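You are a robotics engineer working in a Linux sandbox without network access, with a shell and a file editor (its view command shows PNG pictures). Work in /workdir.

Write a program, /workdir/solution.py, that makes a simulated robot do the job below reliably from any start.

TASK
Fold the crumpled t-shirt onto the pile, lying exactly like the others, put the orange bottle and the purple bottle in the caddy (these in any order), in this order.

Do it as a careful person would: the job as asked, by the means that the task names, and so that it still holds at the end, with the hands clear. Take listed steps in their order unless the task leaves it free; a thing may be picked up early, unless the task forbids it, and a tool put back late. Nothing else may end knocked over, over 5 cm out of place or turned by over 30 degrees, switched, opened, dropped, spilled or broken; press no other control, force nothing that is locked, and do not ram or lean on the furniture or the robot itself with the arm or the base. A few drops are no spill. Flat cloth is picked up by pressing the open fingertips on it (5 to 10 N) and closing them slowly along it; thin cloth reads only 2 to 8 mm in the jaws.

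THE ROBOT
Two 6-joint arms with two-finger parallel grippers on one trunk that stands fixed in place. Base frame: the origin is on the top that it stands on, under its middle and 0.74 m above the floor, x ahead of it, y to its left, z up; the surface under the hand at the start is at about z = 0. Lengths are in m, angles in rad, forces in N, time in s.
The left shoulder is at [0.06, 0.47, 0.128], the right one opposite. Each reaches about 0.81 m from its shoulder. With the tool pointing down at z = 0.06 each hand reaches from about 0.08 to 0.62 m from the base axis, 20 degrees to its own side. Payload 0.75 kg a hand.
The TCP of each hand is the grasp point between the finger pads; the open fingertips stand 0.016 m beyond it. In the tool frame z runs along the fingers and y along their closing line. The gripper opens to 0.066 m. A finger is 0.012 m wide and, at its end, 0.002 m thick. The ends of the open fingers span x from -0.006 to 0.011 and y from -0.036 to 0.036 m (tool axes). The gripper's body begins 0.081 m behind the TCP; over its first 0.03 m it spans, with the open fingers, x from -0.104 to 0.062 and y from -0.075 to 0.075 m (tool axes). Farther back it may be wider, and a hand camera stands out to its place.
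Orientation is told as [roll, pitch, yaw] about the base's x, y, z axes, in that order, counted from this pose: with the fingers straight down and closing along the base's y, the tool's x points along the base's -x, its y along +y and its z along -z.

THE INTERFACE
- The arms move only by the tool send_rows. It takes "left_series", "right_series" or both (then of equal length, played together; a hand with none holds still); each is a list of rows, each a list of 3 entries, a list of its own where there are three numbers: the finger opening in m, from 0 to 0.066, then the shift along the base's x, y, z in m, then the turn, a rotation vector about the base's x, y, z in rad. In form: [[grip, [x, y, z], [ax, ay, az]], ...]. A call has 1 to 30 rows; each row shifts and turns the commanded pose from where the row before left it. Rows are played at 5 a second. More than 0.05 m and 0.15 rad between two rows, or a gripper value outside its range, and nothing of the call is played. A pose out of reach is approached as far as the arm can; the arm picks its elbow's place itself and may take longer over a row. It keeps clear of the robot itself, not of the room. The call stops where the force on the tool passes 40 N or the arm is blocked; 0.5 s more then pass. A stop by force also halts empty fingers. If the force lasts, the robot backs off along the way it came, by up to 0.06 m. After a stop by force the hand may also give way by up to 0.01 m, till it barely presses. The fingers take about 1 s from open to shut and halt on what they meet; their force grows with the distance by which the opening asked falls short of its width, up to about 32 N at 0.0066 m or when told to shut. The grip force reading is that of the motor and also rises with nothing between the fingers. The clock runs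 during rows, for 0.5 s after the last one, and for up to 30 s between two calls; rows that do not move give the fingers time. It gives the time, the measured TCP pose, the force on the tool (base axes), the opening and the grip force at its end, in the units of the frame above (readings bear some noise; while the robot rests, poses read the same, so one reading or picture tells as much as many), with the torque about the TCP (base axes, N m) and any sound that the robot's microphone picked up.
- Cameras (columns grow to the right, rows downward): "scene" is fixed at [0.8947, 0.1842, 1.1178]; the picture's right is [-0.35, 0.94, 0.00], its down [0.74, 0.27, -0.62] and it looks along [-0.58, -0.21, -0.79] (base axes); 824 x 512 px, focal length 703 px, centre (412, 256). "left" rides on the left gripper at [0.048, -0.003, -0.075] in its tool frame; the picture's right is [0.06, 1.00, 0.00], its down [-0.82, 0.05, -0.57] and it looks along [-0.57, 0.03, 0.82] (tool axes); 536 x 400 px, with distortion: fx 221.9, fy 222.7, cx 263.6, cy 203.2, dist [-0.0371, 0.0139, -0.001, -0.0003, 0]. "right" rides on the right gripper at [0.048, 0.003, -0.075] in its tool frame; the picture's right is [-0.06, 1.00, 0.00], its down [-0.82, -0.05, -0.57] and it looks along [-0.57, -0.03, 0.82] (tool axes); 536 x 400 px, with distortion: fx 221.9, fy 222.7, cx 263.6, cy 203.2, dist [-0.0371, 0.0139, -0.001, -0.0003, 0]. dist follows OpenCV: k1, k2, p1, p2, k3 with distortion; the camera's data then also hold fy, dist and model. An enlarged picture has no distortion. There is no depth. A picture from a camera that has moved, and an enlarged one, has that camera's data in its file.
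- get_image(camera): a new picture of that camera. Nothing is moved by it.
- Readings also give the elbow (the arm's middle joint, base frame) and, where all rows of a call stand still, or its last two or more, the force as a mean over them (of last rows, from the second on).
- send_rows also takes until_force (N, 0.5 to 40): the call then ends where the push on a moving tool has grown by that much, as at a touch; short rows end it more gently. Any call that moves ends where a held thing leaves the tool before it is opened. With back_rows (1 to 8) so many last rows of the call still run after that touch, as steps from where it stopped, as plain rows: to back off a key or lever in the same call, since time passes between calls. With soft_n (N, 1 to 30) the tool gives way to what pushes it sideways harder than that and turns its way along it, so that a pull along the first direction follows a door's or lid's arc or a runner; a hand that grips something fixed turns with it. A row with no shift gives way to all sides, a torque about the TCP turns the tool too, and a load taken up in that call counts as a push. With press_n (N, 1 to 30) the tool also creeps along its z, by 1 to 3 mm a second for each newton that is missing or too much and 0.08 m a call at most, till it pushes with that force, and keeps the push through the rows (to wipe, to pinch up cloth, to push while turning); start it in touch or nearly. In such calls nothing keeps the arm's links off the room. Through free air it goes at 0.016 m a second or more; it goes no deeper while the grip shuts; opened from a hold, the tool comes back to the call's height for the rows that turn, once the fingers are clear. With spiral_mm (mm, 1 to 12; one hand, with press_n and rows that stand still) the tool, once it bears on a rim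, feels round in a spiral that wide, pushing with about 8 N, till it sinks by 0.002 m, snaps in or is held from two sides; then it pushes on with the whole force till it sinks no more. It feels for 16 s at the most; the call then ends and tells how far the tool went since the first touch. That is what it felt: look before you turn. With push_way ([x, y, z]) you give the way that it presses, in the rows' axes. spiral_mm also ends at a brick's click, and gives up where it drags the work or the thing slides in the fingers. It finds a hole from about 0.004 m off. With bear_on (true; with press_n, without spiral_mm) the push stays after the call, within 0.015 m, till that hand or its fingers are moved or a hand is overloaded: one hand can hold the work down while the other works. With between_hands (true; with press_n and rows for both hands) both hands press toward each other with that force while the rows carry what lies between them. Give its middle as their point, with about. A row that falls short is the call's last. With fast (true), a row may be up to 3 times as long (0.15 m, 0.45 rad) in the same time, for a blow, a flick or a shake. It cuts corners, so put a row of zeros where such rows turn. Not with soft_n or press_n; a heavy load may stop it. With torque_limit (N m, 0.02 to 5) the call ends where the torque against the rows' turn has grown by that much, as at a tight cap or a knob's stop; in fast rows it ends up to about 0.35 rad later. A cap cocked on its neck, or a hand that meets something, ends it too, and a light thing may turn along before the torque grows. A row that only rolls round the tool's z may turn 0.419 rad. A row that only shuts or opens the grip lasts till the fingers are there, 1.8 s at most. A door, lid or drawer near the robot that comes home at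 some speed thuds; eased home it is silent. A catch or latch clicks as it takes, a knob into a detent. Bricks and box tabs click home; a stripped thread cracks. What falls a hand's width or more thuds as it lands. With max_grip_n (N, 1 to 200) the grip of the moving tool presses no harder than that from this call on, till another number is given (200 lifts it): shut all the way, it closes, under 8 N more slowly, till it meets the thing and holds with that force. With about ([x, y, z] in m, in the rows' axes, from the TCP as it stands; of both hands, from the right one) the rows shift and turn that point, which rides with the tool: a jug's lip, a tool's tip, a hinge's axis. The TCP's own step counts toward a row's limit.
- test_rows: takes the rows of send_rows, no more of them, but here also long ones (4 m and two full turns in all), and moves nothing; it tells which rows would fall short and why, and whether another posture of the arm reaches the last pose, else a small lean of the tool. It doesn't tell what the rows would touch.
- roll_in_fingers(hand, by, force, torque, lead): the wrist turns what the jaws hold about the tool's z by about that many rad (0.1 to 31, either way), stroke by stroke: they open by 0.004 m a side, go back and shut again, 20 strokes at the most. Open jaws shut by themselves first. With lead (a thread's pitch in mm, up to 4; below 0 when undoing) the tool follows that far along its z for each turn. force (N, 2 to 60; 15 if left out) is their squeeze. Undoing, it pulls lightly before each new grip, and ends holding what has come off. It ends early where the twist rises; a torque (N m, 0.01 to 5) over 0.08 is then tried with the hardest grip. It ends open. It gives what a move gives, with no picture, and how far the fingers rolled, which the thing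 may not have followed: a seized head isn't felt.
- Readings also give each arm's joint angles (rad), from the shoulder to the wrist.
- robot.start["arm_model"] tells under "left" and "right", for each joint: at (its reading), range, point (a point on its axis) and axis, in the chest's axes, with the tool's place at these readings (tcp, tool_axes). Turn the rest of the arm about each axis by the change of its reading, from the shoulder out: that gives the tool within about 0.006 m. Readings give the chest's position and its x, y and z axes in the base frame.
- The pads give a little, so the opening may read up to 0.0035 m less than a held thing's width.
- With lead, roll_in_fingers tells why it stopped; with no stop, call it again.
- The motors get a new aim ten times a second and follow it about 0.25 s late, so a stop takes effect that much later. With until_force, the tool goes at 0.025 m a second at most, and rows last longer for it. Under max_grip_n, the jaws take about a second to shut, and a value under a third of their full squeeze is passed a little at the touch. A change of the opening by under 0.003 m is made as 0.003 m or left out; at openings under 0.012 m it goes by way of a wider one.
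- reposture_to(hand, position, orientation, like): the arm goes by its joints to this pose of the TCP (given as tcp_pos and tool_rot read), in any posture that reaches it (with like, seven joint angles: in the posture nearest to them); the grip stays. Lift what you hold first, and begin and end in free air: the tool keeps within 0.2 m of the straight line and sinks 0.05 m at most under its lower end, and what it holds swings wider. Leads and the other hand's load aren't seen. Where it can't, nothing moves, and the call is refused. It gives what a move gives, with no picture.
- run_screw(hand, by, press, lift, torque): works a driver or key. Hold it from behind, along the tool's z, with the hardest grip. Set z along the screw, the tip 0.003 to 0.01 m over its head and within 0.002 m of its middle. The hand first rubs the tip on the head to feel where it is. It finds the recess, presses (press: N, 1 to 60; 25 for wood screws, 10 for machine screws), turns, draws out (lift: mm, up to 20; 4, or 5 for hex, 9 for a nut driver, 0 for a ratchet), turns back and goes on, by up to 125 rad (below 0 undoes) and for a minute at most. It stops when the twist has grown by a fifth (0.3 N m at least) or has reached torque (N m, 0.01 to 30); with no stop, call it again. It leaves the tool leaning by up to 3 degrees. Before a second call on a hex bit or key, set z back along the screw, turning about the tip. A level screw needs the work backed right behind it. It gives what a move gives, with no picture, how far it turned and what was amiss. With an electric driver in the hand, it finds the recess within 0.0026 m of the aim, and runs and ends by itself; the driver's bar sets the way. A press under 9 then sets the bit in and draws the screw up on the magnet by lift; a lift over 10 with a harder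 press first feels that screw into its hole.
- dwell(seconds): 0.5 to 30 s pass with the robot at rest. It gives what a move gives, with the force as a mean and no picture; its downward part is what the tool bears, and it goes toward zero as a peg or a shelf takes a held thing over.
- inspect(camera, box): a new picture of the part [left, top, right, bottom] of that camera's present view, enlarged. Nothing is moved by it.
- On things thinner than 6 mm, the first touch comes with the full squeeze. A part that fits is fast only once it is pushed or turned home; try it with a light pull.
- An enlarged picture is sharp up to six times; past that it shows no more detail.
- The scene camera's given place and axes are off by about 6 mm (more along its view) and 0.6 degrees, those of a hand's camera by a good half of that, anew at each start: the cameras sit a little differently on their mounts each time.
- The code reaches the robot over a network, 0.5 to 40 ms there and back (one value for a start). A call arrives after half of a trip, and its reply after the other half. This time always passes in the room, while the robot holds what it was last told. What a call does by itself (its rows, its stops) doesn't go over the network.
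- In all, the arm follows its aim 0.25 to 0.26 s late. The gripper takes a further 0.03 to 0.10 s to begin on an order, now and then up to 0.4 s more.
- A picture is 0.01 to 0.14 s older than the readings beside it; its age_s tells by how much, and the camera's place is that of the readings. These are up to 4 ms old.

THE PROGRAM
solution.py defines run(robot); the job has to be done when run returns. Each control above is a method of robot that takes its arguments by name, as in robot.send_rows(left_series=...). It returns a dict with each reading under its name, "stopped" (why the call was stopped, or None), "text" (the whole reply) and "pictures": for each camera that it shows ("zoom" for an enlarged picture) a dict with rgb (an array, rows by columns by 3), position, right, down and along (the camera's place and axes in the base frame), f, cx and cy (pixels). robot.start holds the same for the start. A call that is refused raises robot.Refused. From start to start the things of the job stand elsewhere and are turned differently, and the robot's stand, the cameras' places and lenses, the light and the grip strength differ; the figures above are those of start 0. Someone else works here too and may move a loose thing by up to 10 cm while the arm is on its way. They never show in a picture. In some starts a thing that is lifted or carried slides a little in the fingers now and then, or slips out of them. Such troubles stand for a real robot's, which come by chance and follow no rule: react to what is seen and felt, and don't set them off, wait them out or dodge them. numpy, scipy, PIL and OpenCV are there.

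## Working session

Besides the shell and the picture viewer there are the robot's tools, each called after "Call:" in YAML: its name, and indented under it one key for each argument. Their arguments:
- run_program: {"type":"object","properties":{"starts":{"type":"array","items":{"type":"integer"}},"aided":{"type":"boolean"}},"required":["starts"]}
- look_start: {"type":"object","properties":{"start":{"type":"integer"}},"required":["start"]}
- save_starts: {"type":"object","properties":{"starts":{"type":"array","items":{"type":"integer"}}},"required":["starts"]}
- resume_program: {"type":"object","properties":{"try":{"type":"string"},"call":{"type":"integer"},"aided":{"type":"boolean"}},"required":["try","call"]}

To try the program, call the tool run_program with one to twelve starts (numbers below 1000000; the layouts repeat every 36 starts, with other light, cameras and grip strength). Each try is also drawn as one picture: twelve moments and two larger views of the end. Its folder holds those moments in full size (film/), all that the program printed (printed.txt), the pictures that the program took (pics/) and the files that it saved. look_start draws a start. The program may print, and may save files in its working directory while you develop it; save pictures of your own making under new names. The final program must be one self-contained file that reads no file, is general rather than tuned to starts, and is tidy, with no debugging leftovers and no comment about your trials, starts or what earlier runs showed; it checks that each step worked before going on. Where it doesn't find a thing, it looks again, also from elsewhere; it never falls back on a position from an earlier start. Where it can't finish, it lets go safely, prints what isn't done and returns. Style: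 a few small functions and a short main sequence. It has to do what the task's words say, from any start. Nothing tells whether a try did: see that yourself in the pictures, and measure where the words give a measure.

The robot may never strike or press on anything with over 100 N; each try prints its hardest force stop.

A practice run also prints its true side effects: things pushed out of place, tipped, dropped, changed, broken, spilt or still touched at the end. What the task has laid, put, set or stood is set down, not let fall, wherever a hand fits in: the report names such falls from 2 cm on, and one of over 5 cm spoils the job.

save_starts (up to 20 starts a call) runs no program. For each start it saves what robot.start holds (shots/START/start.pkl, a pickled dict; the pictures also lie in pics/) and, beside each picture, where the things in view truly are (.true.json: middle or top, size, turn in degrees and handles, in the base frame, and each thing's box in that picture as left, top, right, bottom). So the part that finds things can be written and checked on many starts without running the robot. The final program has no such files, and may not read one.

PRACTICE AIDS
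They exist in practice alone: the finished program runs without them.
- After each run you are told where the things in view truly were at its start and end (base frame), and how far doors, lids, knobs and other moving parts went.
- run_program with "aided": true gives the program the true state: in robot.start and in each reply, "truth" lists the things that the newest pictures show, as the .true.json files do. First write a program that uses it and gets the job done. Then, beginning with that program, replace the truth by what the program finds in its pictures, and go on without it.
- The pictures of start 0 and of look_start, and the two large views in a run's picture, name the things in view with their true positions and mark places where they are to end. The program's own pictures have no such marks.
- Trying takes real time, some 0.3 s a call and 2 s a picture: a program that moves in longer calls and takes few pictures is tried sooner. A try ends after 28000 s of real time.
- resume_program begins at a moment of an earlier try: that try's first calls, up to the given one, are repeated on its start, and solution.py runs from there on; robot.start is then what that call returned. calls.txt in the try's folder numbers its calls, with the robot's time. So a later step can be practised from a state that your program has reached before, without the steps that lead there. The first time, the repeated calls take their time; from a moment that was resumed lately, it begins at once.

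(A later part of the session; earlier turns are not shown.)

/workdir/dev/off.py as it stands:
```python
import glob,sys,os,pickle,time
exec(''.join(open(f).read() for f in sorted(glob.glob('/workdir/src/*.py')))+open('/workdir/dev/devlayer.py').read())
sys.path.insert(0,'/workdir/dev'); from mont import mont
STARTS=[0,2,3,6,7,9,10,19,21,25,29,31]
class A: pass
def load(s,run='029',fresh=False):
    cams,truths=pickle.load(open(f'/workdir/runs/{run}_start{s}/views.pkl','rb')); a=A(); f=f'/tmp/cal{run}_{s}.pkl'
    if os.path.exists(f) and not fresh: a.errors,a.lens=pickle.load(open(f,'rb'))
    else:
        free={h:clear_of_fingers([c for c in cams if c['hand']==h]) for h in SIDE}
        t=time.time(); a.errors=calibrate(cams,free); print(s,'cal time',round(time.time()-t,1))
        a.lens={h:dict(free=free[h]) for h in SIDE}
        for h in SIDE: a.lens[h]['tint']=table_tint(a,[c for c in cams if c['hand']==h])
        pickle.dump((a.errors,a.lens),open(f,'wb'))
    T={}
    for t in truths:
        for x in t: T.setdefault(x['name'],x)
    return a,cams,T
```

```bash
cd /workdir; cat src/c*.py src/d*.py
```

```text
# ---------------------------------------------------------------- finding things

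BOARD, FOLDED, CADDY = vec(0.26, 0.21), vec(0.229, 0.189), vec(0.13, 0.085)
BOTTLE_RADIUS, BOTTLE_BODY = 0.019, 0.06
STANDING, LYING = [()], [(0,), (45,), (90,), (135,)]
WAYS = direction(np.arange(0, 360, 15)).T
SURVEY = [((0.23, 0.48, 0.33, 0, 0), (0.2, -0.25, 0.33, 0, 0)),
          ((0.36, 0.38, 0.21, -30, 0), (0.36, -0.36, 0.21, 30, 0)),
          ((0.19, 0.31, 0.27, -10, 0), (0.19, 0.08, 0.27, 0, 0)),
          ((0.19, 0.11, 0.27, 0, 0), (0.19, -0.12, 0.27, 10, 0)),
          ((0.31, 0.08, 0.24, 0, 0), (0.42, -0.17, 0.19, 0, 10)),
          ((0.42, 0.31, 0.19, 0, 10), (0.31, 0.06, 0.24, 0, 0)),
          ((0.32, 0.27, 0.29, -90, 13), (0.32, -0.11, 0.29, 90, 13)),
          ((0.17, 0.26, 0.22, -45, 10), (0.2, -0.34, 0.27, 70, 0))]


def look(arms, **views):
    """Takes each named hand to its (x, y, z, heading, lean), and a picture from there."""
    arms.rise(views, 0.15)
    arms.move({hand: (vec(*view[:3]), tool(*view[3:]), OPEN) for hand, view in views.items()},
              dict.fromkeys(views, ()))
    return [snap(arms, hand) for hand in views]


def survey(arms):
    """Looks over the table with both hands and calibrates them on what they saw."""
    arms.rise(SIDE, 0.28)
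    cameras = [camera for left, right in SURVEY for camera in look(arms, left=left, right=right)]
    own = {hand: [camera for camera in cameras if camera["hand"] == hand] for hand in SIDE}
    arms.lens = {hand: {"free": clear_of_fingers(own[hand])} for hand in SIDE}
    arms.errors = calibrate(cameras, {hand: arms.lens[hand]["free"] for hand in SIDE})
    for hand in SIDE:
        arms.lens[hand]["tint"] = table_tint(arms, own[hand])
    return cameras


def shirts_in(arms, cameras):
    """The middles of the crumpled shirt and of the pile, which lies to its left."""
    blue, seen = votes(arms, cameras, 0.02, lambda view: view.cloth() | view.print_on_cloth())
    found = [GRID[blob].mean(0) for blob in blobs(morph((blue > 0.6 * seen) & (blue > 1), cv2.MORPH_OPEN, 5), 0.01)]
    if len(found) < 2:
        raise Failed("the shirt and the pile are not both to be seen")
    return sorted(found[:2], key=lambda middle: middle[1])


def fit_board(arms, cameras, pile):
    """The board's pose (x, y, bearing of its long side), from its edges and the outline of the pile on it."""
    middle, edges = pile.mean(0), []
    for camera in cameras:
        view = Map(arms, [camera], 0.006)
        board = morph(view.board() & near(middle, 0.2) & ~near(SHOULDER["left"], 0.11), cv2.MORPH_OPEN, 2)
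        edges.append(GRID[board & morph(view.table() & ~view.board(), cv2.MORPH_DILATE, 3)])

    def gaps(pose):
        return np.r_[outside(np.vstack(edges), pose, BOARD - CELL), 0.3 * outside(pile[::4], pose, FOLDED)]

    fits = [least_squares(gaps, [*middle, angle], bounds=([-1, -1, -48], [1, 1, 48]), loss="cauchy", f_scale=0.003,
                          x_scale=[1, 1, 500]) for angle in (-30, -15, 0, 15, 30)]
    return min(fits, key=lambda fit: fit.cost).x


def find_board(arms, guess):
    """The board's pose and two pictures of it from above, taken with the left hand."""
    for height in (0.31, 0.36, 0.33):
        cameras = []
        for aside in (-0.075, 0.075):
            place = guess[:2] + frame(guess[2]) @ vec(-0.12, aside)
            cameras += look(arms, left=(max(place[0], 0.17), place[1], height, guess[2], 0))
        blue, seen = votes(arms, cameras, 0.05, lambda view: view.cloth() | view.print_on_cloth())
        piles = [outline(blob) for blob in blobs((blue > 0) & (blue == seen), 0.015)]
        if piles:
            pose = fit_board(arms, cameras, min(piles, key=lambda pile: np.hypot(*pile.mean(0) - guess[:2])))
            if np.hypot(*pose[:2] - guess[:2]) < 0.05:
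                return pose, cameras
            guess = pose
    raise Failed("the pile is not to be seen")


def top_shirt(arms, cameras, board, z):
    """The outline of the cloth on the board, taken to be at height z, and the middle of its print."""
    view = Map(arms, cameras, z)
    for shirt in garments(view):
        if outside(GRID[shirt].mean(0), board, BOARD) < 0:
            prints = blobs(view.print_on_cloth() & shirt, 0.001)
            if prints:
                return outline(shirt), GRID[prints[0]].mean(0)
    raise Failed("no shirt is to be seen face up on the board")


def bounds(points, pose):
    """The lowest and the highest (along, across) of points, in the axes of a pose."""
    local = (points - pose[:2]) @ frame(pose[2])
    return np.array([local.min(0), local.max(0)])


def fit_caddy(arms, cameras):
    """The pose of the caddy: where white walls lie just inside its rim's outline and none just outside."""
    white, seen = votes(arms, cameras, 0.04, Map.white)
    score = np.where(seen > 0, white / np.maximum(seen, 1), 0).astype(np.float32)
    offsets, fits = GRID[:101, :101] - GRID[50, 50], []
    for angle in np.arange(-90, 90, 3.0):
        gap = outside(offsets, vec(0, 0, angle), CADDY)
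        walls, around = (gap > -0.01) & (gap <= 0), (gap > 0) & (gap < 0.01)
        match = cv2.filter2D(score, -1, walls / walls.sum() - around / around.sum(), borderType=cv2.BORDER_CONSTANT)
        match[GRID[..., 1] > 0.05] = 0
        fits.append((match.max(), *GRID[np.unravel_index(match.argmax(), match.shape)], angle))
    best = max(fits)
    return vec(*best[1:]) if best[0] > 0.35 else None


def spot_bottle(arms, cameras, colour):
    """Roughly where the bottle of this colour stands: where most of the pictures show its colour."""
    painted, seen = votes(arms, cameras, 0.045, getattr(Map, colour))
    share = cv2.GaussianBlur(painted / (seen + 1.0), (0, 0), 0.012 / CELL) * (GRID[..., 0] < 0.58)
    return GRID[np.unravel_index(share.argmax(), share.shape)] if share.max() > 0.1 else None


def painted_part(pose):
    """Points round both ends of a bottle's coloured body; pose is (x, y), or (x, y, bearing) if it lies."""
    body = np.array([at(BOTTLE_RADIUS * way, z) for way in WAYS for z in (-BOTTLE_BODY / 2, BOTTLE_BODY / 2)])
    return at(pose, BOTTLE_BODY / 2) + body if len(pose) == 2 else at(pose, BOTTLE_RADIUS) + body @ tilt(90, pose[2]).T


def fit_bottle(arms, cameras, colour, starts):
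    """The pose, of the kinds in `starts`, in which a bottle has the coloured outline that the pictures show."""
    eyes, reaches = [], []
    for camera in cameras:
        view = Map(arms, [camera], 0)
        found = blobs(morph(getattr(view, colour)() & view.seen, cv2.MORPH_CLOSE, 15) & (GRID[..., 0] < 0.6), 0.0004)
        if not found:
            return None
        middle = GRID[found[0]].mean(0)
        eyes.append(true_pose(camera, arms.errors[camera["hand"]])[0])
        reaches.append((GRID[found[0]] @ WAYS.T).max(0) + CELL / 2)

    def gaps(pose):
        points = painted_part(pose)
        shadows = [eye[:2] + (points - eye)[:, :2] * eye[2] / (eye[2] - points[:, 2:]) for eye in eyes]
        return np.ravel([(shadow @ WAYS.T).max(0) for shadow in shadows]) - np.ravel(reaches)

    fits = [least_squares(gaps, [*middle, *start], loss="soft_l1", f_scale=0.001, x_scale="jac") for start in starts]
    return min(fits, key=lambda fit: fit.cost).x


def cap_bearing(arms, cameras, pose):
    """Which way a lying bottle's white cap points."""
    white, _ = votes(arms, cameras, 0.025, lambda view: view.white() | view.glare())
    return max(pose[2], pose[2] + 180, key=lambda way: white[near(pose[:2] + 0.05 * direction(way), 0.008)].sum())


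def bare_table(arms, cameras):
    """How far each cell is from anything that is not bare table top."""
    table, _ = votes(arms, cameras, 0, Map.table)
    return cv2.distanceTransform(morph(table > 0, cv2.MORPH_CLOSE, 7).astype(np.uint8), cv2.DIST_L2, 5) * CELL


def table_end(room):
    """The x at which the table top ends in front of the robot."""
    return np.median(((room > 0.012) * GRID[..., 0]).max(0)[abs(GRID[0, :, 1] - 0.04) < 0.15]) + 0.012


def shirt_outline(arms, middle, asides=(0.24, 0.16), z=0.005):
    """The outline of the loose shirt, seen by both hands from its two sides."""
    for height in (0.29, 0.35):
        cameras = [camera for aside in asides for camera in
                   look(arms, **{hand: (max(middle[0], 0.2), middle[1] + side * aside, height, -90 * side, 13)
                                 for hand, side in SIDE.items()})]
        view = Map(arms, cameras, z)
        found = [shirt for shirt in garments(view) if abs(GRID[shirt][:, 1].mean() - middle[1]) < 0.15]
        if found:
            return outline(found[0])
    raise Failed("the shirt is not to be seen")


# ---------------------------------------------------------------- sliding the pile

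GYRATION = 0.13
ARM_FOOT = SHOULDER["left"][:2] + [direction(angle) * 0.105 / direction((angle + 22.5) % 45 - 22.5)[0]
                                   for angle in np.arange(-90, 90, 4.5)]


def pushed(board, push, part=1.0):
    """The board's pose after this part of a push: (metres to its left, degrees of turn)."""
    length, turned = push * part
    return board + (*length * direction(board[2] + turned / 2 + 90), turned)


def best_push(board, cost):
    """The push that ends at the least cost without grazing the foot of the left arm."""
    def grazing(push):
        gaps = [outside(ARM_FOOT, pushed(board, push, part), BOARD).min() for part in np.linspace(0, 1, 9)]
        return np.maximum(0, np.minimum(0.016, gaps[0] + 0.15 * abs(push[0]) * np.linspace(0, 1, 9)) - gaps).max()

    pushes = [vec(length, turned) for length in np.arange(-0.3425, 0.345, 0.005)
              for turned in range(-40, 41, 2) if abs(turned) < 190 * abs(length)]
    return min(pushes, key=lambda push: cost(pushed(board, push)) + 400 * grazing(push) ** 2 + 0.0003 * abs(push[1]))


def push_board(arms, scene, cost):
    """Slides the board with both open fingertips against one of its long sides; gives pictures of it afterwards."""
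    board, push = scene.board, best_push(scene.board, cost)
    side = 90 * np.sign(push[0])
    offset = -GYRATION ** 2 * np.radians(push[1]) / abs(push[0])

    def stop(part, gap, z):
        *centre, angle = pushed(board, push, part)
        place = centre + frame(angle + side) @ vec(-BOARD[1] / 2 - gap, offset)
        return {"left": (at(place, z), tool(angle - 90, 22, angle + side), OPEN)}

    with arms.trying():
        arms.move(stop(0, 0.045, 0.16), stop(0, 0.025, 0.06), stop(0, 0.025, 0.015))
        arms.move(stop(0, 0.025, 0.004), step=0.008)
        arms.move(*4 * [{"left": ()}], *[stop(part, -0.002, arms.tip("left")[2]) for part in np.linspace(0, 1, 7)],
                  step=0.016, press_n=4, push_way=[0, 0, -1])
        arms.move(stop(1, 0.025, 0.025), stop(1, 0.05, 0.17))
    log("push", board, push, pushed(board, push))
    done = min(np.linspace(0, 1, 7), key=lambda part: np.linalg.norm(stop(part, 0.05, 0)["left"][0] - arms.tip("left")))
    scene.board, cameras = find_board(arms, pushed(board, push, done))
    return cameras


def fetch_pile(arms, scene, edge):
    """Slides the board up to the folded shirt with this outline, where the right hand too reaches over the pile."""
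    def reach(pose):
        return np.hypot(*pose[:2] + frame(pose[2]) @ vec(0.11, -0.075) - SHOULDER["right"][:2])

    def cost(pose):
        crowding = max(0, 0.016 - outside(edge[::5], pose, BOARD).min()) + max(0, 0.278 - pose[0])
        crowding += max(0, 0.15 - np.hypot(*pose[:2] + frame(pose[2]) @ vec(-0.12, 0.08) - SHOULDER["left"][:2]))
        return max(reach(pose), 0.71) + 5 * crowding + 0.002 * max(0, abs(pose[2]) - 12)

    for _ in range(3):
        cameras = push_board(arms, scene, cost)
        if reach(scene.board) < 0.82:
            return cameras
    raise Failed("the pile does not slide within reach of both hands")


def return_pile(arms, scene, home):
    """Slides the board back to where it was."""
    def cost(pose):
        return np.hypot(*pose[:2] - home[:2]) + 0.001 * abs(pose[2] - home[2])

    def back():
        log("back", scene.board, home)
        return np.hypot(*scene.board[:2] - home[:2]) < 0.036 and abs(scene.board[2] - home[2]) < 20

    for _ in range(3):
        if not back():
            push_board(arms, scene, cost)
    if not back():
        raise Failed("the pile is not back in its place")
```

```bash
cd /workdir; cat src/e*.py src/g*.py
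```

```text
# ---------------------------------------------------------------- the bottles

COLOURS = ("orange", "purple")
OVERVIEW = [(0.22, -0.22, 0.33, 0, 0), (0.3, -0.38, 0.3, 20, 0), (0.2, -0.36, 0.28, 70, 0), (0.28, 0.0, 0.31, 0, 0)]
CLEARING = vec(0.32, -0.02, -30)


def overview(arms):
    return [camera for view in OVERVIEW for camera in look(arms, right=view)]


def rim(caddy):
    return GRID[abs(outside(GRID, caddy, CADDY)) < CELL / 2]


def wrist_heading(line):
    """Of the two headings along a line, the one that suits the right wrist."""
    return (line + 55) % 180 - 55


def clear_heading(place, others):
    """The heading at which the open fingers stay farthest from the other things."""
    def clearance(heading):
        fingers = place[:2] + np.outer([-0.045, 0.045], direction(heading + 90))
        return min(0.07, np.linalg.norm(fingers[:, None] - others, axis=2).min()) - abs(heading - 25) / 5000
    return max(range(-50, 110, 10), key=clearance)


def find_caddy(arms, guess):
    """The caddy's pose, from two pictures taken over it."""
    for _ in range(4):
        cameras = overview(arms) if guess is None else [
            camera for heading in (5, 75)
            for camera in look(arms, right=(*guess[:2] - 0.045 * direction(heading), 0.22, heading, 0))]
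        pose = fit_caddy(arms, cameras)
        if pose is not None and guess is not None and np.hypot(*pose[:2] - guess[:2]) < 0.04:
            return pose
        guess = pose
    raise Failed("the caddy is not to be seen")


def find_bottle(arms, colour, guess, heading):
    """The bottle's pose, (x, y) or (x, y, bearing of its cap), seen from behind and then from right above it."""
    for _ in range(6):
        guess = spot_bottle(arms, overview(arms), colour) if guess is None else guess[:2]
        if guess is None:
            break
        cameras = (look(arms, right=(*guess - 0.06 * direction(heading), 0.16, heading, 0))
                   + look(arms, right=(*guess, 0.135, heading, 0)))
        pose = fit_bottle(arms, cameras, colour, STANDING + LYING)
        log("bottle", colour, guess, pose)
        if pose is not None and np.hypot(*pose[:2] - guess) < 0.018:
            if len(pose) == 3:
                return vec(*pose[:2], cap_bearing(arms, cameras, pose))
            return fit_bottle(arms, cameras[1:], colour, STANDING)
        guess = pose
    raise Failed(f"the {colour} bottle is not to be seen")


def grip_bottle(arms, tip, axes):
    """Comes along the fingers' direction, and shuts them with their tips at `tip`."""
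    arms.move({"right": (tip - 0.085 * axes[:, 2], axes, OPEN)})
    arms.move({"right": (tip,)}, step=0.025)
    arms.move({"right": (tip,)}, {"right": (None, None, 0)})
    if abs(arms.width("right") - 2 * BOTTLE_RADIUS) > 0.007:
        raise Failed("the bottle is not in the fingers")


def set_bottle_down(arms, tip):
    """Lowers the bottle till it rests, with the fingertips at about `tip`, and lets go."""
    arms.move({"right": (tip + 0.006 * UP,)}, step=0.02)
    arms.move({"right": (tip,)}, *[{"right": ()}] * 3, step=0.006, press_n=3, push_way=[0, 0, -1])
    arms.move({"right": (None, None, 0.056)})
    arms.move({"right": (arms.tip("right") - 0.11 * arms.aim["right"][:, 2],)}, step=0.03)


def way_round(start, goal, other):
    """Points 2 cm apart from start to goal that keep clear of the other bottle."""
    away = np.linspace(start[:2], goal[:2], 400) - other[:2]
    way = other[:2] + unit(away) * np.maximum(np.linalg.norm(away, axis=1, keepdims=True), 0.057)
    gone = np.linalg.norm(np.diff(way, axis=0), axis=1).cumsum()
    return np.vstack([way[np.searchsorted(gone, np.arange(0.02, gone[-1], 0.02))], goal[:2]])


def carry_bottle(arms, pose, headings, goal, other, caddy):
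    """Picks the bottle up and takes it, no higher than need be, over `goal`; gives the fingertips' place to set it down."""
    def hold(place):
        return at(place, (0.036 if len(pose) == 2 else 0.007) + 0.006 * (outside(place[:2], caddy, CADDY) < 0))

    grip_bottle(arms, hold(pose), tool(headings[0]))
    way = way_round(pose, goal, other)
    height = hold(goal)[2] + (0.06 if outside(way, caddy, CADDY).min() < 0.06 else 0.025)
    arms.move({"right": (at(pose, height),)}, *[{"right": (at(place, height), tool(heading))} for place, heading
                                                in zip(way, np.linspace(*headings, len(way) + 1)[1:])], step=0.03)
    arms.move({"right": (at(goal, height),)}, {"right": ()})
    return hold(goal)


def stand_up(arms, pose):
    """Grips a lying bottle slantwise from its cap's side and turns it upright."""
    middle = pose[:2] + 0.012 * direction(pose[2])
    lying = tool(wrist_heading(pose[2]), 40, pose[2] + 180)
    upright = tilt(90, pose[2]) @ lying
    grip_bottle(arms, at(middle, BOTTLE_RADIUS) + 0.009 * lying[:, 2], lying)
    arms.move({"right": (at(middle, 0.045),)}, {"right": (at(middle, 0.07), upright)}, step=0.025)
    set_bottle_down(arms, at(middle, 0.042) + 0.009 * upright[:, 2])


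def parking_spot(room, place, other, caddy, limit):
    """A free place near the bottle's own, to the right of y = limit."""
    clear = np.minimum(room, np.minimum(outside(GRID, caddy, CADDY), np.linalg.norm(GRID - other[:2], axis=2) - 0.03))
    merit = np.minimum(clear, 0.07) - 0.05 * np.linalg.norm(GRID - place[:2], axis=2)
    merit[(GRID[..., 1] > limit - 0.02) | (GRID[..., 0] < 0.24)] = -1
    return GRID[np.unravel_index(merit.argmax(), merit.shape)]


def caddy_is_below(arms, caddy):
    """Whether the right hand sees the caddy, and no table, where the caddy should be."""
    view = Map(arms, [snap(arms, "right")], 0.04)
    inside = (outside(GRID, caddy, CADDY) < -0.004) & view.seen
    table, white = view.table() & ~view.glare(), view.white() | view.glare()
    log("below", table[inside].sum(), white[inside].sum())
    return table[inside].sum() < 0.18 * white[inside].sum()


def park_bottle(arms, scene, colour, limit):
    """Stands a bottle aside, to the right of y = limit, if it is in the way of the shirt."""
    other, = (pose for name, pose in scene.bottles.items() if name != colour)
    obstacles = np.vstack([rim(scene.caddy), other[:2]])
    for _ in range(6):
        heading = clear_heading(scene.bottles[colour], obstacles)
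        pose = scene.bottles[colour] = find_bottle(arms, colour, scene.bottles[colour], heading)
        if pose[1] < limit:
            return
        spot = parking_spot(scene.room, pose, other, scene.caddy, limit)
        headings = (heading, clear_heading(spot, obstacles)) if len(pose) == 2 else (wrist_heading(pose[2]), 0)
        with arms.trying():
            set_bottle_down(arms, carry_bottle(arms, pose, headings, spot, other, scene.caddy))
        scene.bottles[colour] = arms.tip("right")[:2]
    raise Failed(f"the {colour} bottle can't be stood aside")


def stow_bottle(arms, scene, colour):
    """Stands a bottle in the end of the caddy that is farther from the other bottle."""
    other, = (pose for name, pose in scene.bottles.items() if name != colour)
    for _ in range(9):
        caddy = scene.caddy = find_caddy(arms, scene.caddy)
        along = wrist_heading(caddy[2])
        slot = caddy[:2] - 0.029 * direction(along) * np.sign((other[:2] - caddy[:2]) @ direction(along))
        guess = scene.bottles[colour]
        heading = along if outside(guess[:2], caddy, CADDY) < 0 else clear_heading(guess, np.vstack([rim(caddy), other[:2]]))
        pose = scene.bottles[colour] = find_bottle(arms, colour, guess, heading)
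        leaves_room = abs((pose[:2] - caddy[:2]) @ direction(along)) > 0.018 or outside(other[:2], caddy, CADDY) < 0
        if len(pose) == 2 and outside(pose, caddy, CADDY) < -0.012 and leaves_room:
            return
        with arms.trying():
            if len(pose) == 2:
                tip = carry_bottle(arms, pose, (heading, along), slot, other, caddy)
                if not caddy_is_below(arms, caddy):
                    tip = at(CLEARING, 0.036)
                    arms.move({"right": (at(arms.tip("right"), 0.145),)}, {"right": (at(tip, 0.145),)})
                set_bottle_down(arms, tip)
            elif np.hypot(*pose[:2] - CLEARING[:2]) > 0.04 or abs(direction(pose[2] - CLEARING[2])[1]) > 0.4:
                set_bottle_down(arms, carry_bottle(arms, pose, (wrist_heading(pose[2]), CLEARING[2]), CLEARING, other, caddy))
            else:
                stand_up(arms, pose)
        scene.bottles[colour] = arms.tip("right")[:2]
    raise Failed(f"the {colour} bottle does not get into the caddy")


# ---------------------------------------------------------------- the job

class Scene:
    """Where the things are; `lane` is the y of the line along which the shirt is folded."""

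    def __init__(self, arms):
        cameras = survey(arms)
        self.heap, pile = shirts_in(arms, cameras)
        self.board = vec(*pile, 0)
        self.room = bare_table(arms, cameras)
        self.brink = table_end(self.room)
        self.caddy = fit_caddy(arms, cameras)
        if self.caddy is None:
            self.caddy = find_caddy(arms, None)
        self.bottles = {colour: spot_bottle(arms, cameras, colour) for colour in COLOURS}
        for colour in COLOURS:
            if self.bottles[colour] is None:
                self.bottles[colour] = find_bottle(arms, colour, None, 0)
        x, y = rim(self.caddy).T
        self.lane = max(0.03, (y + np.where(x < 0.32, 0.175, 0.21)).max())


def fold_shirt(arms, scene):
    """Folds the crumpled shirt on the table; gives its outline."""
    for colour in sorted(COLOURS, key=lambda colour: scene.bottles[colour][1]):
        if scene.bottles[colour][1] > scene.lane - 0.33:
            park_bottle(arms, scene, colour, scene.lane - 0.33)
    for _ in range(3):
        with arms.trying():
            spread_by_cuffs(arms, scene.heap, max(scene.lane, rim(scene.caddy)[:, 1].max() + 0.22))
            break
    edge = lay_face_down(arms, scene.lane, scene.brink)
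    edge, collar = fold_side(arms, edge, collar_of(edge, scene.brink), "right", scene.brink)
    edge, collar = slide_right(arms, edge, collar, max(scene.lane - 0.157, -0.105), scene.brink)
    edge, collar = fold_side(arms, edge, collar, "left", scene.brink)
    return halve(arms, edge, collar)


def stack(arms, scene, edge):
    """Fetches the pile, lays the folded shirt on it, and checks that its edges and print lie like those under it."""
    cameras = fetch_pile(arms, scene, edge)
    model, model_print = top_shirt(arms, cameras, scene.board, PILE_TOP - 0.005)
    pile = scene.board + (*frame(scene.board[2]) @ bounds(model, scene.board).mean(0), 0)
    half = lift_by_fold(arms, edge)
    log("> lay", VARIANT, half, pile, bounds(model, pile).ravel(), (model_print - pile[:2]) @ frame(pile[2]))
    lay_on_pile(arms, half, pile)
    arms.rest("right")
    scene.board, cameras = find_board(arms, scene.board)
    laid(arms, cameras, pile)
    edge, its_print = top_shirt(arms, cameras, scene.board, PILE_TOP + 0.03)
    log("> laid", scene.board - pile, bounds(edge, pile).ravel(), (its_print - pile[:2]) @ frame(pile[2]))
    if abs(bounds(edge, pile) - bounds(model, pile)).max() > 0.03 or np.hypot(*its_print - model_print) > 0.045:
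        raise Failed("it does not lie like the others")


def shirt_onto_pile(arms, scene):
    """Folds the shirt and lays it on the pile, which is slid within reach of both hands for that, and back."""
    edge = fold_shirt(arms, scene)
    arms.rest("right")
    scene.board = home = find_board(arms, scene.board)[0]
    do(arms, "laying the shirt neatly on the pile", stack, scene, edge)
    arms.rest("right")
    do(arms, "sliding the pile back", return_pile, scene, home)


def do(arms, what, step, *arguments):
    """Runs one part of the job; where it can't be finished, lets go and says so."""
    try:
        return step(arms, *arguments)
    except (Failed, arms.robot.Refused) as trouble:
        print(f"Not done: {what}: {trouble}")
        arms.let_go()


def run(robot):
    arms = Arms(robot)
    scene = do(arms, "finding the things, and so the whole job", Scene)
    if scene:
        do(arms, "folding the shirt onto the pile", shirt_onto_pile, scene)
        do(arms, "taking the left hand away", Arms.rest, "left")
        for colour in sorted(COLOURS, key=lambda colour: np.hypot(*scene.bottles[colour][:2] - scene.caddy[:2])):
            do(arms, f"putting the {colour} bottle in the caddy", stow_bottle, scene, colour)
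        do(arms, "taking the right hand away", Arms.rest, "right")
```

```bash
cd /workdir; cat src/f*.py; cat dev/devlayer.py; cat dev/rep.sh; cat /tmp/pp.py
```

```text
# ---------------------------------------------------------------- the shirt

LENGTH, HEM, HANGING, PILE_TOP = 0.43, 0.295, 0.203, 0.05
# A flap of the shirt: how far below the collar and how far inside its edge it is gripped, how far out it may stay,
# the width it is folded to, and the heights at which it is carried and let go.
Flap = namedtuple("Flap", "level inset allowed width rise z")
SLEEVE, FLANK = Flap(0.125, 0.012, 0.125, 0.225, 0.09, 0.03), Flap(0.372, 0.007, 0.11, 0.198, 0.035, 0.022)
# The way down onto the pile: the slope of the hanging shirt, and how much farther than taut the hands are.
LAYING = [(90, -0.005), (80, -0.024), (58, -0.042), (31, -0.04), (12, -0.028), (4.5, -0.018)]
PAUSE = dict.fromkeys(SIDE, ())


def holding(arms, hands=SIDE):
    if any(arms.width(hand) < EMPTY for hand in hands):
        raise Failed("the cloth is not in the fingers")


def pinch(arms, grips, opening, z=0.003):
    """Presses the open fingertips on the cloth and closes them along it; grips: hand -> (place, axes)."""
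    def stop(height):
        return {hand: (at(place, z + height), axes @ turn(twist * UP), opening) for hand, (place, axes) in grips.items()}

    for twist, force, height in ((0, 7, 0.14), (0.3, 8, 0.05), (-0.3, 9, 0.05)):
        still = dict.fromkeys(grips, ())
        arms.move(stop(height), stop(0.05), stop(0.012))
        arms.move(stop(0.001), step=0.008)
        arms.move(still, still, still, dict.fromkeys(grips, (None, None, 0)), press_n=force, push_way=[0, 0, -1])
        arms.aim.update({hand: axes for hand, (_, axes) in grips.items()})
        grips = {hand: grips[hand] for hand in grips if arms.width(hand) < EMPTY}
        if not grips:
            return
        arms.rise(grips, z + 0.04)
    raise Failed("the cloth can't be pinched up")


def unroll(arms, ends, toward):
    """Lets go at `ends`: the leading finger lifts away and the other strokes the pinched edge out flat."""
    ahead = at(direction(toward), 0)
    axes = {hand: tilt(22, toward) @ arms.aim[hand] for hand in ends}

    def stop(along, rise):
        return {hand: (ends[hand] + ahead * (0.02 + along) + UP * (0.011 + rise), axes[hand], 0.06) for hand in ends}

    arms.move({hand: (ends[hand],) for hand in ends}, dict.fromkeys(ends, (None, None, 0.016)))
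    arms.move(stop(0, 0), stop(0.03, 0.003), step=0.01)
    arms.move(stop(0.04, 0.1))


def carry_over(arms, ends, rises, path):
    """Carries what the hands hold to `ends` along a path of (part of the way, part of each hand's rise)."""
    starts = {hand: arms.tip(hand) for hand in ends}
    arms.move(*[{hand: (starts[hand] + (ends[hand] - starts[hand]) * part + UP * rises[hand] * up,) for hand in ends}
                for part, up in path], step=0.025)
    holding(arms, ends)


def abreast(lane, half, *places):
    """Stops for both hands, `half` to either side of y = lane, at these (x, z)."""
    return [{hand: (vec(x, lane + side * half, z),) for hand, side in SIDE.items()} for x, z in places]


def spread_by_cuffs(arms, heap, lane):
    """Lifts the heap by its two farthest tips, the cuffs, and draws the body out flat, hem to the robot."""
    edge = shirt_outline(arms, heap, [0.19])
    spans = np.linalg.norm(edge[:, None] - edge, axis=2)
    right, left = sorted(edge[list(np.unravel_index(spans.argmax(), spans.shape))], key=lambda tip: tip[1])
    angle = bearing(left - right)
    left, right = left + frame(angle) @ vec(-0.026, 0.022), right + frame(angle) @ vec(0.019, 0.006)
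    headings = {"left": angle - 180, "right": bearing(right - SHOULDER["right"][:2])}
    pinch(arms, {"left": (left, tool(headings["left"])), "right": (right, tool(headings["right"]))}, 0.032)

    def stop(part, half, z):
        middle = (left + right) / 2 * (1 - part) + vec(0.24, lane) * part
        return {hand: (at(middle + side * half * direction(angle + (90 - angle) * part), z),
                       tool(headings[hand] + (90 - angle) * part)) for hand, side in SIDE.items()}

    arms.move(stop(0, 0.11, 0.07), stop(0.5, 0.175, 0.2), stop(1, 0.21, 0.34), stop(1, 0.22, 0.38), step=0.035)
    holding(arms)
    arms.move(*abreast(lane, 0.21, (0.08, 0.33)), PAUSE, step=0.03)
    arms.move(*abreast(lane, 0.21, (0.12, 0.27), (0.22, 0.18), (0.35, 0.07), (0.44, 0.015)), step=0.025)
    holding(arms)
    arms.move(dict.fromkeys(SIDE, (None, None, 0.036)))


def hem_corners(edge):
    hem = edge[edge[:, 0] < edge[:, 0].min() + 0.07]
    return {hand: hem[(hem @ direction(135 * side)).argmax()] for hand, side in SIDE.items()}


def overhangs(edge, brink):
    """Whether the shoulders hang over the table's end."""
    over = edge[edge[:, 0] > brink + 0.004, 1]
    return len(over) > 0 and np.ptp(over) > 0.15


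def collar_of(edge, brink):
    """The middle between the collar's two tips, which bound the outline unless they hang over the table's end."""
    if overhangs(edge, brink):
        over = edge[edge[:, 0] > brink + 0.004, 1]
        return vec(np.percentile(edge[:, 0], 5) + LENGTH, (over.min() + over.max()) / 2)
    hull = cv2.convexHull(edge.astype(np.float32))[:, 0]
    sides = np.roll(hull, -1, 0) - hull
    facing = unit(sides)[:, 1] - (np.hypot(*sides.T) < 0.06)
    return (hull + sides / 2)[facing.argmax()]


def hang_by_hem(arms, corners, lane):
    """Lifts the shirt by the corners of its hem and lays it down at full length."""
    if not 0.24 < np.hypot(*corners["left"] - corners["right"]) < 0.34:
        raise Failed("the hem does not lie open")
    pinch(arms, {hand: (corners[hand] + vec(0.013, -0.006 * side), tool()) for hand, side in SIDE.items()}, 0.04)
    x, half = arms.tip("left")[0], HEM / 2 - 0.01
    arms.move(*abreast(lane, half, (x + 0.02, 0.08), (x + 0.11, 0.22), (0.39, 0.33), (0.46, 0.44)), step=0.04)
    holding(arms)
    arms.move(*abreast(lane, half, (0.56, 0.44), (0.615, 0.39)), PAUSE, PAUSE, PAUSE,
              *abreast(lane, half, (0.54, 0.3), (0.41, 0.18), (0.28, 0.07), (0.2, 0.03), (0.115, 0.02)), step=0.03)
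    holding(arms)
    arms.move(*abreast(lane, half, (0.11, 0.008)), dict.fromkeys(SIDE, (None, None, 0.04)))


def lay_face_down(arms, lane, brink):
    """Hangs the shirt by its hem till it lies straight and at full length; gives its outline."""
    for attempt in range(6):
        edge = shirt_outline(arms, vec(0.31, lane))
        corners, collar = hem_corners(edge), collar_of(edge, brink)
        side = min(np.hypot(*collar - corner) for corner in corners.values())
        hem = np.hypot(*corners["left"] - corners["right"])
        log("flat?", corners, collar, np.round(side, 3), round(hem, 3))
        if max(np.hypot(LENGTH, HEM / 2) - side, HEM - hem) < 0.01 + 0.005 * attempt and edge[:, 0].min() < 0.12:
            return edge
        with arms.trying():
            hang_by_hem(arms, corners, lane)
    raise Failed("the shirt does not lie flat")


def fold_in(arms, edge, collar, axes, which, flaps):
    """Folds in those of the flaps (hand -> flap) that stand out on one side; tells whether there were any."""
    along, across = ((edge - collar) @ axes).T * [[-1], [SIDE[which]]]
    grips, ends = {}, {}
    for hand, flap in flaps.items():
        level = min(flap.level, np.percentile(along, 97) - 0.04)
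        out = across[abs(along - level) < 0.008].max() - flap.inset
        log("fold", which, hand, collar, bearing(axes[:, 0]), level, out)
        if out + flap.inset > flap.allowed:
            grip, end = (collar + axes @ vec(-level, SIDE[which] * y) for y in (out, flap.width - out))
            grips[hand], ends[hand] = (grip, tool(bearing(axes[:, 0]))), at(end, flap.z)
    if grips:
        for hand in SIDE.keys() - grips.keys():
            arms.rest(hand)
        arc = np.radians([25, 50, 75, 90, 90, 110, 135, 160, 180])
        with arms.trying():
            pinch(arms, grips, 0.036)
            carry_over(arms, ends, {hand: flaps[hand].rise for hand in ends}, zip((1 - np.cos(arc)) / 2, np.sin(arc)))
            unroll(arms, ends, bearing(-SIDE[which] * axes[:, 1]))
    return bool(grips)


def fold_side(arms, edge, collar, which, brink):
    """Folds one side in, with both hands as long as that works; gives the outline and the collar."""
    other, = SIDE.keys() - {which}
    foot = hem_corners(edge)[which] - vec(0, SIDE[which] * HEM / 2)
    for flaps in 2 * [{which: SLEEVE, other: FLANK}] + [{which: SLEEVE}, {which: FLANK}]:
        if fold_in(arms, edge, collar, frame(bearing(collar - foot)), which, flaps):
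            edge = shirt_outline(arms, vec(0.31, collar[1]))
            collar = collar if overhangs(edge, brink) else collar_of(edge, brink)
    if ((edge - collar) @ direction(bearing(collar - foot) + 90 * SIDE[which])).max() > HEM / 2 - 0.01:
        raise Failed(f"the shirt's {which} side does not stay folded in")
    return edge, collar


def slide_right(arms, edge, collar, limit, brink):
    """Slides the shirt's folded right side up to y = limit, so that the right hand reaches its left side."""
    side = {hand: vec(x, edge[abs(edge[:, 0] - x) < 0.02, 1].min()) for hand, x in (("left", 0.17), ("right", 0.41))}
    above = [{hand: (vec(x, y + 0.028, z), tool(), 0.02) for hand, (x, y) in side.items()} for z in (0.14, 0.06, 0.025, 0.012)]
    with arms.trying():
        arms.move(*above[:-1])
        arms.move(above[-1], PAUSE, PAUSE, step=0.008, press_n=4)
        arms.move({hand: (arms.tip(hand) + (0, limit - y, 0),) for hand, (_, y) in side.items()}, step=0.01, press_n=4)
    slid = shirt_outline(arms, vec(0.31, limit + 0.11))
    return slid, collar + (0, slid[:, 1].max() - edge[:, 1].max()) if overhangs(slid, brink) else collar_of(slid, brink)


def end_corners(edge, inset):
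    """Two places just inside the shirt's near end, `inset` from its sides, and half the distance between them."""
    x, y = edge.T
    end = y[x < np.percentile(x, 5) + 0.035]
    half = max(np.ptp(end) / 2 - inset, 0.064)
    across = {hand: (end.max() + end.min()) / 2 + side * half for hand, side in SIDE.items()}
    return {hand: vec(x[abs(y - across[hand]) < 0.012].min() + 0.012, across[hand]) for hand in SIDE}, half


def halve(arms, edge, collar):
    """Folds the hem over onto the shoulders; gives the outline of the folded shirt."""
    for _ in range(3):
        corners, half = end_corners(edge, 0.016)
        grips = {hand: np.maximum(corner, (0.11, -1)) for hand, corner in corners.items()}
        chest = edge[abs(edge[:, 0] - collar[0] + 0.1) < 0.03, 1]
        goal = vec(collar[0] - 0.032, (chest.min() + chest.max()) / 2)
        axes = frame(bearing(goal - sum(corners.values()) / 2))
        with arms.trying():
            pinch(arms, {hand: (grips[hand], tool(-90 * side, 25)) for hand, side in SIDE.items()}, 0.04, 0.007)
            ends = {hand: at(goal + axes @ vec(corners[hand][0] - grips[hand][0], side * half), 0.03)
                    for hand, side in SIDE.items()}
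            carry_over(arms, ends, dict.fromkeys(SIDE, 0.125), [(0.38, 1), (0.55, 1), (1, 0)])
            if VARIANT:
                unroll(arms, ends, 0)
            else:
                arms.move({hand: (ends[hand] - 0.004 * UP,) for hand in SIDE}, dict.fromkeys(SIDE, (None, None, 0.04)))
        edge = shirt_outline(arms, vec(0.36, collar[1]), z=0.012)
        if collar[0] - np.percentile(edge[:, 0], 10) < LENGTH / 2 + 0.04:
            return edge
    raise Failed("the shirt does not stay folded in half")


def lift_by_fold(arms, edge):
    """Lifts the folded shirt by the corners of its fold; gives half the distance between the hands."""
    grips, half = end_corners(edge, 0.02)
    pinch(arms, {hand: (grips[hand], tool(-90 * side, 24)) for hand, side in SIDE.items()}, 0.045, 0.009)
    arms.move(*[{hand: (at(grips[hand] + vec(ahead, 0), z),) for hand in SIDE}
                for ahead, z in ((0.025, 0.07), (0.07, 0.16), (0.12, 0.23), (0.13, PILE_TOP + 0.27))], step=0.03)
    holding(arms)
    return half


def lay_on_pile(arms, half, pile):
    """Lays the shirt, which hangs by its fold, on the pile, collar first, so that it comes to lie face up."""
    def stop(slope, spare):
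        along, up = (HANGING + spare) * direction(slope) + (-0.106, 0.012)
        return {hand: (at(pile[:2] + frame(pile[2]) @ vec(along, side * half), PILE_TOP + up), tool(pile[2] - 90 * side, 24))
                for hand, side in SIDE.items()}

    arms.move(stop(90, 0.035), PAUSE, PAUSE, step=0.03)
    holding(arms)
    arms.move(*[stop(*place) for place in LAYING], step=0.022)
    holding(arms)
    unroll(arms, {hand: place for hand, (place, _) in stop(*LAYING[-1]).items()}, pile[2])
import os, pickle, time
np.set_printoptions(precision=3, suppress=True, linewidth=170)
class Spy:
    """dev: logs every call and dumps the state for resuming"""
    def __init__(s,robot,n=0): s.r=robot; s.start=robot.start; s.Refused=robot.Refused; s.n=n; s.t0=time.time(); s.arms=None; s.truth=robot.start.get('truth'); s.tag=''; s.mem={}
    def __getattr__(s,name):
        def call(**kw):
            r=getattr(s.r,name)(**kw); s.n+=1
            if 'truth' in r: s.truth=r['truth']
            a=s.arms
            if a and name in('send_rows','dwell'):
                a.reply=r; import sys; f=sys._getframe(2); o=f"[{s.n}] {f.f_back.f_code.co_name}.{f.f_code.co_name}:{f.f_lineno} t={r['time_s']} w={time.time()-s.t0:.0f}"
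                for h in SIDE:
                    if h+'_series' in kw or name=='dwell': o+=f" | {h[0]} {np.round(a.tip(h)*1000).astype(int)} F{np.round(r[h+'_ft_force']).astype(int)} g{r[h+'_gripper_width']}"
                ex={k:v for k,v in r.items() if not(k.startswith(('left_','right_','chest')) or 'joints allow' in k or k in('text','pictures','truth','time_s')) and v is not None}
                log(o,ex or "")
            s.dump(); return r
        return call
    def dump(s):
        if s.arms:
            os.makedirs('st',exist_ok=True); d={k:v for k,v in s.arms.__dict__.items() if k!='robot'}; d['reply']={k:v for k,v in d['reply'].items() if k!='pictures'}
            pickle.dump((d,s.mem),open(f'st/{s.n}.pkl','wb'))
    def thing(s,name='painting t-shirt'): return next((t for t in s.truth or () if t['name']==name),None)
    def shot(s,box=(230,200,600,500)):
        s.inspect(camera='scene',box=list(box)); t=s.thing()
        if t: log('   truth own',t['own_corners'],'neck',t['neck'],'top',t['top_z'],'corners',t['corners'])
def begin(robot,run=None,n=0):
    spy=Spy(robot,n); a=Arms(spy); spy.arms=a
    if run:
        d=pickle.load(open(f'/workdir/runs/{run}/st/{n}.pkl','rb'))
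        a.__dict__.update(d[0]); spy.mem=d[1]; a.reply=robot.start if 'left_tcp_pos' in robot.start else a.reply
    return spy,a
def save(path,rgb): cv2.imwrite(path,np.ascontiguousarray(rgb[...,::-1]) if rgb.ndim==3 else rgb)
def grid(im,x0,y0,res,step=0.1):
    im=im.copy(); H,W=im.shape[:2]
    for x in np.arange(np.ceil(x0/step-1e-6)*step,x0+H*res,step):
        r=int(round((x-x0)/res)); im[min(r,H-1),::4]=(255,255,0); cv2.putText(im,f'{x:.2f}',(0,r-2),0,0.4,(255,255,0),1)
    for y in np.arange(np.ceil(y0/step-1e-6)*step,y0+W*res,step):
        c=int(round((y-y0)/res)); im[::4,min(c,W-1)]=(255,255,0); cv2.putText(im,f'{y:.2f}',(c+2,10),0,0.4,(255,255,0),1)
    return im
def dbg(name,rgb,masks=(),pts=(),box=(0.02,0.62,-0.26,0.38),k=2):
    x0,y0=GRID[0,0]; i0,i1=[int(round((x-x0)/CELL)) for x in box[:2]]; j0,j1=[int(round((y-y0)/CELL)) for y in box[2:]]
    im=cv2.resize(np.ascontiguousarray(rgb[i0:i1,j0:j1]).astype(np.uint8),None,fx=k,fy=k,interpolation=cv2.INTER_CUBIC)
    px=lambda p:(int(round((p[1]-box[2])/CELL*k+(k-1)/2)),int(round((p[0]-box[0])/CELL*k+(k-1)/2)))
    im=grid(im,box[0],box[2],CELL/k,0.05 if k>1 else 0.1)
    for m in masks:
        if m.any():
            for p in outline(m)[::2]: cv2.circle(im,px(p),0,(255,0,255))
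    for p in pts: cv2.circle(im,px(p),3,(255,0,0),-1)
    if name: save(name,im)
    return im
def log(*a):
    with open('log.txt','a') as f: print(*a,file=f)
_print=print
def print(*a,**k):
    _print(*a,**k)
    if 'file' not in k: log(*a)
#!/bin/bash
cd /workdir; for d in runs/$1_start*; do echo "$d $(grep -o "'lane': np.float64([0-9.]\{5\}" $d/log.txt | tail -c 6)"; grep '^> l\|^> true' $d/log.txt | sed "s/array//g; s/'path': \[(90, -0.005), //; s/, (31.*\]} {/ {/; s/  */ /g" | cut -c1-200; done
import glob,re,numpy as np
exec(open('/workdir/dev/off.py').read())
rows=[]
for d in sorted(glob.glob('runs/048_start*')+glob.glob('runs/051_start*')):
    L=open(d+'/log.txt').read().split('\n'); num=lambda s:np.array(re.findall(r'-?\d+\.?\d*',s),float)
    for i,l in enumerate(L):
        if l.startswith('push '):
            a=num(l); b,p=a[:3],a[3:6]; nx=[x for x in L[i+1:] if x.startswith(('back','push','> lay'))]
            if not nx: continue
            if nx[0].startswith('> lay'):
                bk=[x for x in nx if x.startswith('push')]
                if not bk: continue
                act=num(bk[0])[:3]
            else: act=num(nx[0])[:3]
            hs=[num(re.search(r'\| l (.*?) g',x).group(1)) for x in L[i-4:i] if 'push_board' in x]
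            e=act-pushed(b,p); rows.append((b,p,act))
            print(d[5:].replace('_start',' '),b[:2],int(b[2]),p[0],p[1:].astype(int),'err',(e[:2]*1000).astype(int),int(e[2]),'z',int(hs[1][2]),int(hs[2][2]),'Fz',int(hs[1][5]),int(hs[2][5]))
pickle.dump(rows,open('/tmp/pushes.pkl','wb'))
```

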